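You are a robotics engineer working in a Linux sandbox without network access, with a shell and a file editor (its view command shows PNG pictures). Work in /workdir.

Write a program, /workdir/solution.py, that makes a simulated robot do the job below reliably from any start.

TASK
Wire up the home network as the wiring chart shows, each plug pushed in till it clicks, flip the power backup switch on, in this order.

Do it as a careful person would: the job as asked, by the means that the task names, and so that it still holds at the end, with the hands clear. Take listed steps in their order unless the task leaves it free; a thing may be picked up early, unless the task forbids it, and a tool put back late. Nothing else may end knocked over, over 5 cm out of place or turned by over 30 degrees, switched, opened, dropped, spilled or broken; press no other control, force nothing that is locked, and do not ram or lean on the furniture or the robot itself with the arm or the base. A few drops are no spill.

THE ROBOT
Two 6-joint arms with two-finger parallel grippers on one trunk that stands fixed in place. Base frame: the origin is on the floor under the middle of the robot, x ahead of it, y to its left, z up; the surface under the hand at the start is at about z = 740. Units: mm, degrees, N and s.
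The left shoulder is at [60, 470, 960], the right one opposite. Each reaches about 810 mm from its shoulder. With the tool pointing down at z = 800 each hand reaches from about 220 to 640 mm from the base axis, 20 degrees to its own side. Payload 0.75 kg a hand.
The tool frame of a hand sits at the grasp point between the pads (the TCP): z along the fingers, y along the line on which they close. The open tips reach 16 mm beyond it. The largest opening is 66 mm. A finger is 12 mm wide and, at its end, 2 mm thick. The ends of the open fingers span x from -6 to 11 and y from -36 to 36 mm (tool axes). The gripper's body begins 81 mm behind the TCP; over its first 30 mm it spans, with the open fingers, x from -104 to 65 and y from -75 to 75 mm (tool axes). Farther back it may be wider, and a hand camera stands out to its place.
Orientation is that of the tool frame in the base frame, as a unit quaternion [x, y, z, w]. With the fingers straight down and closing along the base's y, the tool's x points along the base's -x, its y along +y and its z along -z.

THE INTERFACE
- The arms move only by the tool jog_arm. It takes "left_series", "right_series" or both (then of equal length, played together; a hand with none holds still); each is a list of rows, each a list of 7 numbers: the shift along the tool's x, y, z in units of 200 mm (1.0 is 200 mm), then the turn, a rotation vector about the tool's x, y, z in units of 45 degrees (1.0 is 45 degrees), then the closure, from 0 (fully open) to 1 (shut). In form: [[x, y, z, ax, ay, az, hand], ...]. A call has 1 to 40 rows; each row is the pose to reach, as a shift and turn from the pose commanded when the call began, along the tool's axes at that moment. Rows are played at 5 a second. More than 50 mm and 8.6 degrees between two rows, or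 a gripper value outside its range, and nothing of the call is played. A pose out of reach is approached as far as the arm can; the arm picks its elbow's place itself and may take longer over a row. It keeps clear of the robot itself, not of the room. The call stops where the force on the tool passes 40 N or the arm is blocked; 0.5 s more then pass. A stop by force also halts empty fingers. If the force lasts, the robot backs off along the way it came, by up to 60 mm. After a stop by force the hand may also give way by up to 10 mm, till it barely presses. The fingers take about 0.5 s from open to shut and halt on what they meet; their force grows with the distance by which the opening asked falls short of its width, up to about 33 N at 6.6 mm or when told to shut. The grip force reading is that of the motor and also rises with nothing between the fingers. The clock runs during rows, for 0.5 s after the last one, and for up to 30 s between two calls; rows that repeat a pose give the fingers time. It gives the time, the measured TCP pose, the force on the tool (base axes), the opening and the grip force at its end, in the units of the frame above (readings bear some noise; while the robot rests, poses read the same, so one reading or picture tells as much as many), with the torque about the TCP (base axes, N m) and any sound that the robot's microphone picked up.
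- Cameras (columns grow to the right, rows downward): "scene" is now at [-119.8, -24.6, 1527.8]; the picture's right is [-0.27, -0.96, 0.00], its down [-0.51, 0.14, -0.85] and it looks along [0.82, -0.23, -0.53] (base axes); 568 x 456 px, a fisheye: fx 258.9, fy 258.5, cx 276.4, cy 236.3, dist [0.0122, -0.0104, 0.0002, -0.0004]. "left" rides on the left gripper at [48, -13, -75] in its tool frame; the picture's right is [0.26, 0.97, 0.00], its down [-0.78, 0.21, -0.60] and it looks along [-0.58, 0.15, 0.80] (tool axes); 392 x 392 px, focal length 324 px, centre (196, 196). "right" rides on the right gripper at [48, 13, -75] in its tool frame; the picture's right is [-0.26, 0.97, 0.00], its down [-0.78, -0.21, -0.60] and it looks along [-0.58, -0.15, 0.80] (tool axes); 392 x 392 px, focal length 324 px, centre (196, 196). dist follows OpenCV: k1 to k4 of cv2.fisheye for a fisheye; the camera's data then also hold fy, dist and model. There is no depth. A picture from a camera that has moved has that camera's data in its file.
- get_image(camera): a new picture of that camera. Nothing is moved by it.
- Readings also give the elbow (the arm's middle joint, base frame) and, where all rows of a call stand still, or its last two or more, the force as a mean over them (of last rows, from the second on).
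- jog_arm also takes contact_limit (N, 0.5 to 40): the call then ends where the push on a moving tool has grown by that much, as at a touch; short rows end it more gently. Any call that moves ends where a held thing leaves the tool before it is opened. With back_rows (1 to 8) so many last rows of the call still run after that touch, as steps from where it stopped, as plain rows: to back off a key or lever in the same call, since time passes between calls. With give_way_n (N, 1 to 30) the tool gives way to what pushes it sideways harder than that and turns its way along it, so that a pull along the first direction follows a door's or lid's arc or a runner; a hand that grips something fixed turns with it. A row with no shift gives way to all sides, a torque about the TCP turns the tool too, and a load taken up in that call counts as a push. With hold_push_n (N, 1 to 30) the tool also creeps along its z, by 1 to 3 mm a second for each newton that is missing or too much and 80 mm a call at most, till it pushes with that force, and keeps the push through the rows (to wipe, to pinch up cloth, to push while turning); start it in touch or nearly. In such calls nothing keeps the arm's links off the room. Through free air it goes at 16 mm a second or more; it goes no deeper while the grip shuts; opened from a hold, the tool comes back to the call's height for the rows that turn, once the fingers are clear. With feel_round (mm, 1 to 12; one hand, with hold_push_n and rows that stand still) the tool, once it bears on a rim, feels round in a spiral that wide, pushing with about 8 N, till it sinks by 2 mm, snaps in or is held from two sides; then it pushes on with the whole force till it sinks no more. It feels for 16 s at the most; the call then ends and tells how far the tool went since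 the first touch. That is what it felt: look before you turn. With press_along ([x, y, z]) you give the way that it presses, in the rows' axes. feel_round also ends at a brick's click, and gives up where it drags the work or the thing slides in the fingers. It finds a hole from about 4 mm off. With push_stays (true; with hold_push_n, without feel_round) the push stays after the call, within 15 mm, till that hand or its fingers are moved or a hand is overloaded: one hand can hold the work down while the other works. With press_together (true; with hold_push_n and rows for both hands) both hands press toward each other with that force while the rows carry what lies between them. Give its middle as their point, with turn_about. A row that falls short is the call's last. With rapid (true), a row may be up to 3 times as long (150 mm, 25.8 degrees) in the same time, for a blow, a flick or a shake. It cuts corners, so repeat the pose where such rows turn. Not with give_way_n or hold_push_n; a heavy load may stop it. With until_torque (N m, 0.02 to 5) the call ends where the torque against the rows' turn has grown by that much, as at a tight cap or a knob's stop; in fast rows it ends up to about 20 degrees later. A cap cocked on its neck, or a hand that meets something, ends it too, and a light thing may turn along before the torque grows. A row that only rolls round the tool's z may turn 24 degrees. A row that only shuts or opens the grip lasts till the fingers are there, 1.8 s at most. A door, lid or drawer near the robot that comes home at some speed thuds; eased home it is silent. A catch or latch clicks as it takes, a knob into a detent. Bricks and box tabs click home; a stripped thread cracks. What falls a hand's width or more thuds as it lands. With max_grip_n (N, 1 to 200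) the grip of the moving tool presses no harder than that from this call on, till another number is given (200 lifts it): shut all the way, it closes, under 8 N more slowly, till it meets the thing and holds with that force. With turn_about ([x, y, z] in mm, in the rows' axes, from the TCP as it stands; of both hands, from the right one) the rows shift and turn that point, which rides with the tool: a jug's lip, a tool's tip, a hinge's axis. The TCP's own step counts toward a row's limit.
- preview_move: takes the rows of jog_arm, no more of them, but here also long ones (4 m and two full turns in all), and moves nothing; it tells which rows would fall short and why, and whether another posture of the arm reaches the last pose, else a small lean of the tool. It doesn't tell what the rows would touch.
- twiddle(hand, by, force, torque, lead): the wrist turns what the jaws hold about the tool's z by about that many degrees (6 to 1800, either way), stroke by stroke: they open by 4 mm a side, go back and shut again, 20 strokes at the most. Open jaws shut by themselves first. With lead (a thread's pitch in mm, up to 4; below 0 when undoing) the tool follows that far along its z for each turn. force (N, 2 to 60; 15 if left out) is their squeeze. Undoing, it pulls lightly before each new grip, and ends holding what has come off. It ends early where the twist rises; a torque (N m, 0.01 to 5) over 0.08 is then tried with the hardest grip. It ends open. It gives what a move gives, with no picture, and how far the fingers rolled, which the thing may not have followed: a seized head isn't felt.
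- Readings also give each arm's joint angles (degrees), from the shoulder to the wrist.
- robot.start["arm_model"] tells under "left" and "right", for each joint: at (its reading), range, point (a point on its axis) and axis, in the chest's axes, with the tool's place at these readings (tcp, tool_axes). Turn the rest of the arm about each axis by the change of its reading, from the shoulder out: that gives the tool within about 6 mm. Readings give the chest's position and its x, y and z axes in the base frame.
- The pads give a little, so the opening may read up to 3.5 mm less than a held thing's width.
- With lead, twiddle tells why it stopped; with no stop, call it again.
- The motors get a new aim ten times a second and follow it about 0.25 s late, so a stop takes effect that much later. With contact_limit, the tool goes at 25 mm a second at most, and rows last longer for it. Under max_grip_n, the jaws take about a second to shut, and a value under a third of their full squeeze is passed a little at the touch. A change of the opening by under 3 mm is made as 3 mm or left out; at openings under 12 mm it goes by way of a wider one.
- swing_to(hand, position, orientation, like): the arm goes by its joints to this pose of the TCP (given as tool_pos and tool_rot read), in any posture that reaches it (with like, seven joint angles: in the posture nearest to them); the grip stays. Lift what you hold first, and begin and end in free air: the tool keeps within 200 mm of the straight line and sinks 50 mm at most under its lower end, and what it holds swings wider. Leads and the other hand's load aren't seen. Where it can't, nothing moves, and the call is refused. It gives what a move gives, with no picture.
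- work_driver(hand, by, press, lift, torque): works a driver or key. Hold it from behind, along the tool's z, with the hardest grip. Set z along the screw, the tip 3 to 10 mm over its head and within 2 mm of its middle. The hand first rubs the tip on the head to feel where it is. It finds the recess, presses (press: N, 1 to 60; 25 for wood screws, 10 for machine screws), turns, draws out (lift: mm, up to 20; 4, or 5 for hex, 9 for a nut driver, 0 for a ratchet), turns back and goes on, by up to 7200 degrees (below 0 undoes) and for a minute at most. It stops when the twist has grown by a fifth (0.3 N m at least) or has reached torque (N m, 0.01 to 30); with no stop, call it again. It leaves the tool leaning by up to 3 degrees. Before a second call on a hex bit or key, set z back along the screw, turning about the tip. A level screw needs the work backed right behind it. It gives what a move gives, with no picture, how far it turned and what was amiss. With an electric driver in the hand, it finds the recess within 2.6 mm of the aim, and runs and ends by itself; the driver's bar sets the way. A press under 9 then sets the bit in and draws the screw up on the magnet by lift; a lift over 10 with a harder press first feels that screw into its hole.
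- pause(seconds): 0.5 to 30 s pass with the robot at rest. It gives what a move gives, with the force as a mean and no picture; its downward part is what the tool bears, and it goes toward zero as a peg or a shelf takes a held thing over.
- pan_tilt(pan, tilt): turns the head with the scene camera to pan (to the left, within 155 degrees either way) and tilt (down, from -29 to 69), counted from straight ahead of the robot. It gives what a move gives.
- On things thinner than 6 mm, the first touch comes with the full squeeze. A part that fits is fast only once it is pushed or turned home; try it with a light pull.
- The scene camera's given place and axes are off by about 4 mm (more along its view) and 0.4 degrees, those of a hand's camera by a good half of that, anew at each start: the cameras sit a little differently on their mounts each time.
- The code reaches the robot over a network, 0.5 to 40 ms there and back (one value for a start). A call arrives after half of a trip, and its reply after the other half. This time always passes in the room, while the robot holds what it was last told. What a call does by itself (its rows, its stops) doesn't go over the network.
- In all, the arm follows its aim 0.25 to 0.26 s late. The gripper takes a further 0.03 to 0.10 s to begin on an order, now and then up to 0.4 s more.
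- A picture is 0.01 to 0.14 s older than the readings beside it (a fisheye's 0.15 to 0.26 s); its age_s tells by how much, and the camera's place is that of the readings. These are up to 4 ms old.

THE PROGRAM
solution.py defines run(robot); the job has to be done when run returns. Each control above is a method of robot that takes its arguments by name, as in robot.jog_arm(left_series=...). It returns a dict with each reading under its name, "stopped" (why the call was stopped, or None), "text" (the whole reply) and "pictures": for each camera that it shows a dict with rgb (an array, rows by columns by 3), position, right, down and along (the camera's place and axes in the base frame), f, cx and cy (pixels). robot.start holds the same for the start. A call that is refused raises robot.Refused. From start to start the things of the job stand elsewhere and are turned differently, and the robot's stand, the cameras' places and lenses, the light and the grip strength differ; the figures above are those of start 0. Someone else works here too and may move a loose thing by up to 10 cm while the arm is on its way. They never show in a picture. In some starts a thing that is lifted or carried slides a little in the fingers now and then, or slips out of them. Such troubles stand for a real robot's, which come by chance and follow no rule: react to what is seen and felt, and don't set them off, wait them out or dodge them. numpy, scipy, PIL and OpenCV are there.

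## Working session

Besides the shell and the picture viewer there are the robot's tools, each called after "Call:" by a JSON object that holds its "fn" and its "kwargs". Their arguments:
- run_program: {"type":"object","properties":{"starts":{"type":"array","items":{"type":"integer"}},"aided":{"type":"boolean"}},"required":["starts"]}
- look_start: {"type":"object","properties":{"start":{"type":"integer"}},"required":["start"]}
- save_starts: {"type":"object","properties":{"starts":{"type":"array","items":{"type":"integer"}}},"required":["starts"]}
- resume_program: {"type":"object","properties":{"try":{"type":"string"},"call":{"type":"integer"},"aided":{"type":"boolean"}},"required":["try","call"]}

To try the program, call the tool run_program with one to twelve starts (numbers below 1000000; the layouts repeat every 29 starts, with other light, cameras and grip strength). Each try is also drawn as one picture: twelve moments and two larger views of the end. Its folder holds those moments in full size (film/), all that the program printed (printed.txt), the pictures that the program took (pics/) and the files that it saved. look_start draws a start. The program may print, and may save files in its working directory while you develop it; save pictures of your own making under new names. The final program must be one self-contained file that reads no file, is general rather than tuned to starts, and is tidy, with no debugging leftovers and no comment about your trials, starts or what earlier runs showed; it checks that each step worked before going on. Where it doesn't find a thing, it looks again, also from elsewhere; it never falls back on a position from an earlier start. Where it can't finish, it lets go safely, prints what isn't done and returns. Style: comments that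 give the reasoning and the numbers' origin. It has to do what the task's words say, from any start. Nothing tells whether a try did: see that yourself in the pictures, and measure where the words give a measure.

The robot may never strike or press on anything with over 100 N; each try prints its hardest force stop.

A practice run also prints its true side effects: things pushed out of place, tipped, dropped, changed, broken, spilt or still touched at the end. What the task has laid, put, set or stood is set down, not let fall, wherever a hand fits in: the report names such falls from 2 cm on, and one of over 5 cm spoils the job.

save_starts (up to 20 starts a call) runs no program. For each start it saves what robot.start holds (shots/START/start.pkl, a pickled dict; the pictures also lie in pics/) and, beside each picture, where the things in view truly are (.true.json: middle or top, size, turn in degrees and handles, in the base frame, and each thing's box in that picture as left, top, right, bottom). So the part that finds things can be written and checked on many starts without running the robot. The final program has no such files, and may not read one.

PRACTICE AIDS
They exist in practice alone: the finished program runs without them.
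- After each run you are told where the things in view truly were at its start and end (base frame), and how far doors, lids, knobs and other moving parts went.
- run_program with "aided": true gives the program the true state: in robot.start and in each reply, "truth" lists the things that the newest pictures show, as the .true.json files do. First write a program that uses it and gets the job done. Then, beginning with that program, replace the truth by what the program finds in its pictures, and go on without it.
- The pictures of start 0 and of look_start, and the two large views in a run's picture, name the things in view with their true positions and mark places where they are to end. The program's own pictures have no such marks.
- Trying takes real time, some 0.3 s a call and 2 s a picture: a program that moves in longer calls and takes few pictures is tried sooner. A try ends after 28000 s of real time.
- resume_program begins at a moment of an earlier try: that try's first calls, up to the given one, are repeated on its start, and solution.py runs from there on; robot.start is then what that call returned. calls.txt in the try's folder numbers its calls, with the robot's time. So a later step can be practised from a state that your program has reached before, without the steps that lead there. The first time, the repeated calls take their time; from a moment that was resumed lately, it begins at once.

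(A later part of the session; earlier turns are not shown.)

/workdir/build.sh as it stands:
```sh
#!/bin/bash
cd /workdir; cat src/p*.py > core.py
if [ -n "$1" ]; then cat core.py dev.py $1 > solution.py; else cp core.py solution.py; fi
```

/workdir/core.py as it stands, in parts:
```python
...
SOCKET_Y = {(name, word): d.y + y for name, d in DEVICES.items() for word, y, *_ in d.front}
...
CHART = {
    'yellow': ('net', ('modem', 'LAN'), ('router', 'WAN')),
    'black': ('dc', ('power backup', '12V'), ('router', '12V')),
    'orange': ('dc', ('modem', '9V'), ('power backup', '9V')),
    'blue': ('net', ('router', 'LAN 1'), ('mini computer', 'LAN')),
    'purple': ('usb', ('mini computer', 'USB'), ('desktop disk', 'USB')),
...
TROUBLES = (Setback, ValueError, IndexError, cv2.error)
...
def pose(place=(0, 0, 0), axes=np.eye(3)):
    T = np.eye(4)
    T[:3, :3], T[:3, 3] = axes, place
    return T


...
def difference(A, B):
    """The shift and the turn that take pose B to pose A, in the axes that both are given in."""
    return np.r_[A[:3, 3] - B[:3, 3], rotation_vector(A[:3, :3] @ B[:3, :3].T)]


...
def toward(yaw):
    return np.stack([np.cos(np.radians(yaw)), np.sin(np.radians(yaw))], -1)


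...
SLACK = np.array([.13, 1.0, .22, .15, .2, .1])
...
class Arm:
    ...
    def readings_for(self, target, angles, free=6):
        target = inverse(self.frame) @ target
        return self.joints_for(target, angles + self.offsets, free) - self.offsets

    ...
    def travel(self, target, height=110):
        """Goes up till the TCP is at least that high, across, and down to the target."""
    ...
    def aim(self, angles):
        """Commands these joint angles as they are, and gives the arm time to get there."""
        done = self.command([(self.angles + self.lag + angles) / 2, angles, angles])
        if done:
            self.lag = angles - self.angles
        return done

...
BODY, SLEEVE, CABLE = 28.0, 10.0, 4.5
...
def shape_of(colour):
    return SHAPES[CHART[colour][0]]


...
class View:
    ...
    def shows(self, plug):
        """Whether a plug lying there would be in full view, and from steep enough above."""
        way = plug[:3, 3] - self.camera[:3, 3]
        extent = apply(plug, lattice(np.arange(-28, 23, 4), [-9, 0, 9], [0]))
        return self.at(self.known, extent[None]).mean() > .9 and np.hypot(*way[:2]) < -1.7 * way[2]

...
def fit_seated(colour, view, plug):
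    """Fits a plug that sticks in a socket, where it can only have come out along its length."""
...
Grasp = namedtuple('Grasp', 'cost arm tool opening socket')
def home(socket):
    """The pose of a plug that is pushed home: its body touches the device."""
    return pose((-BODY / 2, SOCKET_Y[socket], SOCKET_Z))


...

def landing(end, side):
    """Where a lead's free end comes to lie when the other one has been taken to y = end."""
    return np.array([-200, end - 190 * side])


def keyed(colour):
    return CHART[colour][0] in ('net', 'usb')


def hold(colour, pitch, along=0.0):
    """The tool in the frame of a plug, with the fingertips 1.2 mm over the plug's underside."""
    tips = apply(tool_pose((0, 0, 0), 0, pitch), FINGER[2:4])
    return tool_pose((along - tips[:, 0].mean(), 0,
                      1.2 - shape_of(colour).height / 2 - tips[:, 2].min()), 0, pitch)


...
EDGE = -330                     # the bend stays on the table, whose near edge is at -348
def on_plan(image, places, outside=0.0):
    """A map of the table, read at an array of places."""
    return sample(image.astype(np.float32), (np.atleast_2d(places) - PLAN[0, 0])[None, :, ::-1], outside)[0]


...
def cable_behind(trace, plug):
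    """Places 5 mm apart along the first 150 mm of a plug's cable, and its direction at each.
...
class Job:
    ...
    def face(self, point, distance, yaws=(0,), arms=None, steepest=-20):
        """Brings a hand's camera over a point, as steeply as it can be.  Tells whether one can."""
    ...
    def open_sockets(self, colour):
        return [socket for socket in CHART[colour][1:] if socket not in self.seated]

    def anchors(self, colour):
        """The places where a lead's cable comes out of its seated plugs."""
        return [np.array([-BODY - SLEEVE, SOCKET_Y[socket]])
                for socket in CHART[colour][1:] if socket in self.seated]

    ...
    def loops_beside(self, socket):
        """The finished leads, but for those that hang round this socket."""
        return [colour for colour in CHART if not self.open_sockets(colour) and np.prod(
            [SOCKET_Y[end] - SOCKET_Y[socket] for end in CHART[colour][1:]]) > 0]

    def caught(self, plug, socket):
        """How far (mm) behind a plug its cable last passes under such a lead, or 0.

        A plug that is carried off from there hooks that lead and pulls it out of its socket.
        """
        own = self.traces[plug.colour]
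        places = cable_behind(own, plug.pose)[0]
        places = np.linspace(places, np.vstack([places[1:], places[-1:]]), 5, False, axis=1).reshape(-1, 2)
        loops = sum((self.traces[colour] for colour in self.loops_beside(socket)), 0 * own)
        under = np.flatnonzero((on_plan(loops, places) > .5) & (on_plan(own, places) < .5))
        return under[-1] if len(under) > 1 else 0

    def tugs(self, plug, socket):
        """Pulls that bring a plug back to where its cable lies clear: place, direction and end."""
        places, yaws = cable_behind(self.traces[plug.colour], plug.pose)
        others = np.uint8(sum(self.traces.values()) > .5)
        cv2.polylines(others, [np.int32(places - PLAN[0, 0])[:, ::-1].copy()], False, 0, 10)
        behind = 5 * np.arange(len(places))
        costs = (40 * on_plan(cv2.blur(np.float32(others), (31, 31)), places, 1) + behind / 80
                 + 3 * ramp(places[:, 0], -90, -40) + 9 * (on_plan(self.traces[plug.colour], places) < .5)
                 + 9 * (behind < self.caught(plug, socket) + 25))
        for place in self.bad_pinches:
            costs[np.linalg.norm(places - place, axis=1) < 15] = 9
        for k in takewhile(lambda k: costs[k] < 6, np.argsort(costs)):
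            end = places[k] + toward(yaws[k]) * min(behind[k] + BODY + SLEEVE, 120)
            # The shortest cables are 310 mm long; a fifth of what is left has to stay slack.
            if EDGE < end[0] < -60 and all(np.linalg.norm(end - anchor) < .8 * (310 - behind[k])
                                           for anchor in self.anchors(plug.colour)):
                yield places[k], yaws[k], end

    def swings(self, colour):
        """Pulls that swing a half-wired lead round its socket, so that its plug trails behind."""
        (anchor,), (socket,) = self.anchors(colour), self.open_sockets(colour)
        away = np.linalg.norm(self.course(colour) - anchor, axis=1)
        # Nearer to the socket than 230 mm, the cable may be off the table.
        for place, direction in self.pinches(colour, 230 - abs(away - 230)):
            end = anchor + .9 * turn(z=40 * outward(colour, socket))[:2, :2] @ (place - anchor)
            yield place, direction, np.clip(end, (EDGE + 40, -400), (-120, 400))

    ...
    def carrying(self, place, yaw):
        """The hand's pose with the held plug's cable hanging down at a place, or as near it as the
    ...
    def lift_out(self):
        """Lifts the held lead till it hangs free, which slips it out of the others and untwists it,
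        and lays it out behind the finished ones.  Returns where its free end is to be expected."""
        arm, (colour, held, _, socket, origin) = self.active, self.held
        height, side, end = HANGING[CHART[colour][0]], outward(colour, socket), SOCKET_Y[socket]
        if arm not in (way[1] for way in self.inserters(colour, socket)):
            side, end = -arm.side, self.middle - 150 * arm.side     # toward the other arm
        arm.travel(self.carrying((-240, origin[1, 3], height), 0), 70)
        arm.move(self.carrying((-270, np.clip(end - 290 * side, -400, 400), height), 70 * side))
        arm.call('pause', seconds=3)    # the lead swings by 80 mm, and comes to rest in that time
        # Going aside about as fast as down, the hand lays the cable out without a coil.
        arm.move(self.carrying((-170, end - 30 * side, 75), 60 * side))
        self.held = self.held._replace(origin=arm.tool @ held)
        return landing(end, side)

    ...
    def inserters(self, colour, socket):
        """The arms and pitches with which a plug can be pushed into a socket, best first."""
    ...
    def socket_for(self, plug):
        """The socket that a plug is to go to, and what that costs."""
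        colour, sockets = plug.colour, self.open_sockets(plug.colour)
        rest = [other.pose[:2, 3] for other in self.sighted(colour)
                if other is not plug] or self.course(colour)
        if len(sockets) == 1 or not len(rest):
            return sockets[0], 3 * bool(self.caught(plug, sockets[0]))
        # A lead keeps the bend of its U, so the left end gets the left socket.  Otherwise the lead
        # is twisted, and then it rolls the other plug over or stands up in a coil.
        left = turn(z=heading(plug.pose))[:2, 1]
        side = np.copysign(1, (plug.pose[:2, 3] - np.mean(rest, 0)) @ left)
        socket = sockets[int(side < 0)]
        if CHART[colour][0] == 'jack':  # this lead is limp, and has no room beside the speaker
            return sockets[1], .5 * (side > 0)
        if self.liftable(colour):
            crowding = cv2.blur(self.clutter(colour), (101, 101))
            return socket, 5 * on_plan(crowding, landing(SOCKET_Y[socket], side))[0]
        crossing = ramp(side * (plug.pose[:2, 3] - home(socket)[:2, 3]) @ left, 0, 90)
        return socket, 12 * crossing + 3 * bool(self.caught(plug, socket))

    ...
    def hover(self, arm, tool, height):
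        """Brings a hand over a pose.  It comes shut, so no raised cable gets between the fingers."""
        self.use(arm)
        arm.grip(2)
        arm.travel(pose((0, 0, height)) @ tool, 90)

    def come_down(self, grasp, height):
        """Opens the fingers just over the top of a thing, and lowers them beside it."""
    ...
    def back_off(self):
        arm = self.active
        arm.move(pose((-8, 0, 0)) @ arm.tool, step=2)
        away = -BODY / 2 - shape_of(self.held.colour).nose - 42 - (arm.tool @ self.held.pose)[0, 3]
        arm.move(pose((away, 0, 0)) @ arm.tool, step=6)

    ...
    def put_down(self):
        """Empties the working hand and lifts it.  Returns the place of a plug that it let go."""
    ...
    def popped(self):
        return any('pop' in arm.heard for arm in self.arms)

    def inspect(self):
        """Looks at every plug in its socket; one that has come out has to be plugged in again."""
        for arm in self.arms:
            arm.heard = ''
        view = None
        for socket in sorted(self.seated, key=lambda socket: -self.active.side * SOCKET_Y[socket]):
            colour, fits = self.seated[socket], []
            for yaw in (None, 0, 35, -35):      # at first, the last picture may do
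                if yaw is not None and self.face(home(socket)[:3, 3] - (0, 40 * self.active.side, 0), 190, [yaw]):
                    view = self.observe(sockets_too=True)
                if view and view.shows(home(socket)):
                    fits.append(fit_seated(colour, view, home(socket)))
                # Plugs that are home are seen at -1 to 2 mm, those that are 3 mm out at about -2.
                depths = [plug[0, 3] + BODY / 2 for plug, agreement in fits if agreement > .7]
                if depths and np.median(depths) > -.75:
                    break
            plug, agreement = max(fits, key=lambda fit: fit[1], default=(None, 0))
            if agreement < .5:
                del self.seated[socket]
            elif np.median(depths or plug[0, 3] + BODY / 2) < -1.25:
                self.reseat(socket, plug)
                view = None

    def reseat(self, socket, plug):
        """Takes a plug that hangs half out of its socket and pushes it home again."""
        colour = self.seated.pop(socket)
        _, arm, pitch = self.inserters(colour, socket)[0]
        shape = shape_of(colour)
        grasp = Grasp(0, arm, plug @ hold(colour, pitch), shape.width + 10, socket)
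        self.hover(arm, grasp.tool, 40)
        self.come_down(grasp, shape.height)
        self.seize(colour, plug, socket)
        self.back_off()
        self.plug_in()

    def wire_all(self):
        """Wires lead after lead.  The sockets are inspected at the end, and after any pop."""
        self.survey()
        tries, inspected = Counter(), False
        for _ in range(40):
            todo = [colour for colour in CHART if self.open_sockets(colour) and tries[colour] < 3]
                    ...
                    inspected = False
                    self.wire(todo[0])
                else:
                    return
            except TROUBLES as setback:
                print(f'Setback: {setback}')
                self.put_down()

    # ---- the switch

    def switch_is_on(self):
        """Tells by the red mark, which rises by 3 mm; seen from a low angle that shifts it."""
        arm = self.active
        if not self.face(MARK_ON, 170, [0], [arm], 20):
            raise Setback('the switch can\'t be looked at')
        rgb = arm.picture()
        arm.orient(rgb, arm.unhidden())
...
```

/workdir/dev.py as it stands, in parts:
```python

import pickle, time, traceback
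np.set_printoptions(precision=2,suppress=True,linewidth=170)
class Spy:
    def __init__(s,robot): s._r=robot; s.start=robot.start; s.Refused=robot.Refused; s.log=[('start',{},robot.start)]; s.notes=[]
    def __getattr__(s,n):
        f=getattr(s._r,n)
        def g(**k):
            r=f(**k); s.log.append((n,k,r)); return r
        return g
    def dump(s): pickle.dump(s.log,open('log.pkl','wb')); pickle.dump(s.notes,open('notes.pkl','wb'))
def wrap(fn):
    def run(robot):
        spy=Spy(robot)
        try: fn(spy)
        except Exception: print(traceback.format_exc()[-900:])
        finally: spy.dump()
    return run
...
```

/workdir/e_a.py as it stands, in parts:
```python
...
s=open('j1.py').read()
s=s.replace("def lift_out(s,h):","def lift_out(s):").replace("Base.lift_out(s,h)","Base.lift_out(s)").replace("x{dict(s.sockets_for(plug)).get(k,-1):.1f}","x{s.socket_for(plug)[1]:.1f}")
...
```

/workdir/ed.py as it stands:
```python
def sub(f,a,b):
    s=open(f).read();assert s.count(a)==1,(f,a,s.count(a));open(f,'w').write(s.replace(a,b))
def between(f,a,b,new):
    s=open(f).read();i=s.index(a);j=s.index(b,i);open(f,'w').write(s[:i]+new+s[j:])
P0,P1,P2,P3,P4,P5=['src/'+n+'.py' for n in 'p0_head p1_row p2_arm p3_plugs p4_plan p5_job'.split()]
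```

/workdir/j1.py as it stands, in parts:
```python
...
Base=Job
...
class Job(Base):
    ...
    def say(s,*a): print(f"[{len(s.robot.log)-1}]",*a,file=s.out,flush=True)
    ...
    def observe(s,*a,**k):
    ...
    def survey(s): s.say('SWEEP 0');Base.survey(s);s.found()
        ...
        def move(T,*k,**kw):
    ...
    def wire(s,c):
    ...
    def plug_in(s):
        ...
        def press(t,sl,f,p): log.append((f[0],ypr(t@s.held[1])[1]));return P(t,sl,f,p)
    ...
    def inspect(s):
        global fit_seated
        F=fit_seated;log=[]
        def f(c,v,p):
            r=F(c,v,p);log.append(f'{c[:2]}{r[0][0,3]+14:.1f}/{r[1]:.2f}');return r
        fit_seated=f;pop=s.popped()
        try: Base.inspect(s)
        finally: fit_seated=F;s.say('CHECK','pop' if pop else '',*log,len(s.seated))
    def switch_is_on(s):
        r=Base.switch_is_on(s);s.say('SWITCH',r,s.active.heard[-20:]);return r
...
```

```bash
cd /workdir; cp -r src src_034; cat > e_c.py <<'EOF'
from ed import *
# 1. lift-out
sub(P5,"""        arm.travel(self.carrying((-240, origin[1, 3], height), 0), 70)
        arm.move(self.carrying((-270, np.clip(end - 290 * side, -400, 400), height), 70 * side))
""","""        start = hanging_place(end, side)
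        arm.travel(self.carrying((-240, origin[1, 3], height), 0), 70)
        arm.move(self.carrying((-270, start, height), 70 * side))
""")
sub(P5,"""(-170, end - 30 * side, 75), 60 * side))""","""(-170, start + 260 * side, 75), 60 * side))""")
sub(P5,"""            return socket, 5 * on_plan(crowding, landing(SOCKET_Y[socket], side))[0]
""","""            cramped = 290 - abs(SOCKET_Y[socket] - hanging_place(SOCKET_Y[socket], side))
            return socket, 5 * on_plan(crowding, landing(SOCKET_Y[socket], side))[0] + cramped / 30
""")
between(P4,"def landing(end, side):","def keyed",'''def hanging_place(end, side):
    """The y at which a lead is let down, to be laid out toward y = end: 290 mm before that, but
    within the free part of the table."""
    return np.clip(end - 290 * side, -400, 400)


def landing(end, side):
    """Where that lead's free end comes to lie."""
    return np.array([-200, hanging_place(end, side) + 100 * side])


''')
# 2. tugs
between(P5,"        own = self.traces[plug.colour]\n        places = cable_behind(own","    def tugs(",'''        own = self.traces[plug.colour]
        places = cable_behind(own, plug.pose)[0]
        places = np.vstack([np.linspace(plug.pose[:2, 3], places[0], 24, False),
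                            *np.linspace(places[:-1], places[1:], 5, False, axis=1)])
        loops = sum((self.traces[colour] for colour in self.loops_beside(socket)), 0 * own)
        under = np.flatnonzero((on_plan(loops, places) > .5) & (on_plan(own, places) < .5))
        return under[-1] if len(under) > 1 else 0

''')
sub(P5,"""How far (mm) behind a plug its cable last passes under such a lead, or 0.""","""How far (mm) behind a plug's middle it or its cable last passes under such a lead, or 0.""")
sub(P5,"""        behind = 5 * np.arange(len(places))
        costs""","""        behind = BODY / 2 + SLEEVE + 5 * np.arange(len(places))
        finished = sum((trace for colour, trace in self.traces.items()
                        if not self.open_sockets(colour)), np.zeros(others.shape))
        costs""")
between(P5,"            end = places[k] + toward(yaws[k]) * min(behind[k]","    def swings(",'''            # A cable that is taken over a finished lead, and runs on under it, hooks that lead.
            line = places[k] + toward(yaws[k]) * np.arange(min(behind[k] + 40, 145))[:, None]
            free = np.argmax(np.r_[on_plan(finished, line) > .5, True]) - 25
            end = places[k] + toward(yaws[k]) * free
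            # The shortest leads are 335 mm long; a fifth of what is left has to stay slack.
            if free >= 40 and EDGE < end[0] < -60 and all(
                    np.linalg.norm(end - anchor)
                    < max(np.linalg.norm(places[k] - anchor), .8 * (335 - behind[k]))
                    for anchor in self.anchors(plug.colour)):
                yield places[k], yaws[k], end

''')
sub(P5,"+ behind / 80\n","+ behind / 80 - .3\n")
# 3. pressing home
between(P5,"    def inspect(self):","    # ---- the switch",'''    def inspect(self):
        """Looks at every plug in its socket; one that has come out has to be plugged in again.

        Returns how far (mm) each of the others seems to have been drawn out.
        """
        for arm in self.arms:
            arm.heard = ''
        view, gaps = None, {}
        for socket in sorted(self.seated, key=lambda socket: -self.active.side * SOCKET_Y[socket]):
            colour, fits = self.seated[socket], []
            for yaw in (None, 0, 35, -35):      # at first, the last picture may do
                place = home(socket)[:3, 3] - (0, 40 * self.active.side, 0)
                if yaw is not None and self.face(place, 190, [yaw]):
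                    view = self.observe(sockets_too=True)
                if view and view.shows(home(socket)):
                    plug, agreement = fit_seated(colour, view, home(socket))
                    fits.append((agreement, -BODY / 2 - plug[0, 3]))
                clear = [gap for agreement, gap in fits if agreement > .7]
                if clear and np.median(clear) < .75:
                    break
            agreement, gap = max(fits, default=(0, 0))
            if agreement < .5:
                del self.seated[socket]
            else:
                gaps[socket] = np.median(clear or gap)
        return gaps

    def press_home(self, socket, gap):
        """Grips a plug in its socket and presses it in; one that hangs loose is plugged in anew."""
        colour = self.seated[socket]
        _, arm, pitch = self.inserters(colour, socket)[0]
        shape, plug = shape_of(colour), pose((-max(gap, 0), 0, 0)) @ home(socket)
        grasp = Grasp(0, arm, plug @ hold(colour, pitch), shape.width + 10, socket)
        self.hover(arm, grasp.tool, 40)
        self.come_down(grasp, shape.height)
        self.seize(colour, plug, socket)
        clicks = arm.heard.count('snap')
        slack = SLACK * np.sign(arm.readings_for(pose((3, 0, 0)) @ arm.tool, arm.angles) - arm.angles)
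        for force in (5, 10, 14, 16):
            if not arm.press(pose((.6, 0, 0)) @ arm.tool, slack, (force, 0, 0), plug[:3, 3]):
                break
        arm.aim(arm.angles)
        # A socket's catch holds over the last 4 mm; from farther out the plug has to click again.
        if gap > 3 and arm.heard.count('snap') == clicks:
            del self.seated[socket]
            self.back_off()
            self.plug_in()
        else:
            self.let_go()

    def wire_all(self):
        """Wires lead after lead, and inspects the sockets after any pop and at the end.

        A jerk on a cable can draw its plug out by 3 mm without a sound, and pictures tell that only
        within 1.5 mm.  So when all are in, each plug is pressed home once more.
        """
        self.survey()
        tries, gaps = Counter(), None
        for _ in range(100):
            todo = [colour for colour in CHART if self.open_sockets(colour) and tries[colour] < 3]
            due = [socket for socket, gap in (gaps or {}).items() if gap > 2 or not todo]
            try:
                if self.popped() or (gaps is None and not todo):
                    gaps = self.inspect()
                elif due:
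                    socket = min(due, key=lambda socket: -self.active.side * SOCKET_Y[socket])
                    self.press_home(socket, gaps.pop(socket))
                elif todo:
                    tries[todo[0]] += 1
                    gaps = None
                    self.wire(todo[0])
                else:
                    return
            except TROUBLES as setback:
                print(f'Setback: {setback}')
                self.put_down()

''')
EOF
python e_c.py && python - <<'EOF'
from ed import *
sub('j1.py',"        try: Base.inspect(s)\n","        try: return Base.inspect(s)\n")
sub('j1.py',"    def switch_is_on(s):","""    def press_home(s,k,gap):
        n=len(s.robot.log);col=s.seated[k];L=s.let_go;S=s.seize;x=[]
        def seize(*a): S(*a);x.append(s.active.tool);x.append(s.active.heard)
        def let_go():
            if x: s.say(f'  PRESS {col} {SOCKET_Y[k]} from {n} gap {gap:.1f} w{s.active.opening:.1f} moved',difference(s.active.tool,x[0]).round(1),repr(s.active.heard[len(x[1]):]))
            L()
        s.seize,s.let_go=seize,let_go
        try: Base.press_home(s,k,gap)
        except Setback as e: s.say('  SETBACK press',col,e);raise
        finally: del s.seize,s.let_go
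    def switch_is_on(s):""")
EOF
./build.sh j1.py; python -c "import core"; cat tr.py; cat t34.py
```

```text
import sys,glob,re
# compact trace: one line per TAKE; -a shows all, else only the troubled ones
allf='-a' in sys.argv
for pat in [a for a in sys.argv[1:] if a!='-a']:
  for d in sorted(glob.glob(f'/workdir/runs/{pat}*'),key=lambda d:int(d.split('start')[-1])):
    if '_start' in pat and not d.endswith(pat): continue
    try: L=open(d+'/trace.txt').read().splitlines()
    except OSError: continue
    rows=[]
    for l in L:
        l=re.sub(r'\s+',' ',l).replace('[ ','[').replace('. ',' ').replace('.]',']');k,_,r=l.partition(' ')
        if r.startswith('TAKE'): rows.append(k+re.sub(r' cost \S+','',r[4:]))
        elif r.startswith(('SWEEP','CHECK','SWITCH','DRAG')): rows.append(k+' '+r)
        elif r.startswith('found'): rows[-1]+=' n=%d'%r.count('(')
        elif r.startswith('lies'): rows[-1]+=' '+r.split(' err')[0][5:]
        elif r.startswith('push'): rows[-1]+=' '+{'home':'H','missed':'m','stuck':'s','blocked':'b'}[r.split()[1]]
        elif r.startswith('SETBACK'): rows[-1]+=' !'+r[12:40]
        elif r.startswith('lay'): rows[-1]+=' '+r
    print(d.split('/')[-1],L[-1].split()[0],'H',sum(' H' in r for r in rows),'m',sum(r.count(' m ') for r in rows),'b',sum(r.count(' b ') for r in rows))
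    for r in rows:
        if allf or not (re.search(r'\]( b)*( m)?( b)* H$',r) or 'SWEEP 0 n=12' in r or r.endswith(' ok')): print('  ',r)
# final true state of all plugs near sockets, from the last sighting in the log
import pickle,sys,glob,numpy as np,core as C
YOFFS={2:-100,3:-50,11:100,12:50,14:-100,19:100}
for d in sorted(glob.glob(f'runs/{sys.argv[1]}_start*'),key=lambda d:int(d.split('start')[-1])):
    S=int(d.split('start')[-1]);O=np.array([548,85+YOFFS.get(S%29,0),740.])
    log=pickle.load(open(d+'/log.pkl','rb'));last={}
    for i,(n,k,r) in enumerate(log):
        for t in r.get('truth',[]) or []:
            if t['name'].endswith('plug'):
                c=t['centre']-O;col=t['name'].split()[0]
                for s in C.CHART[col][1:]:
                    if abs(c[1]-C.SOCKET_Y[s])<6 and c[0]>-35 and c[2]>30: last[col,s]=(i,c,t.get('tilt'))
    print(S,' '.join(f"{col[:2]}{last[col,s][1][0]-(C.shape_of(col).nose-10)/2+14:+.1f}/{last[col,s][2]:.0f}" if (col,s) in last else col[:2]+'--' for col in C.CHART for s in C.CHART[col][1:]))
```

```bash
cd /workdir; python - <<'EOF'
from ed import *
sub(P5,"+ behind / 80 - .3\n","+ behind / 80\n")
sub(P5,"(behind < self.caught(plug, socket) + 25))","(behind < max(self.caught(plug, socket), behind[0]) + 25))")
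EOF
./build.sh j1.py; python -c "import core"; df -h /workdir | tail -1
```

```text
/dev/vda        252G   16G   66G  20% /
```

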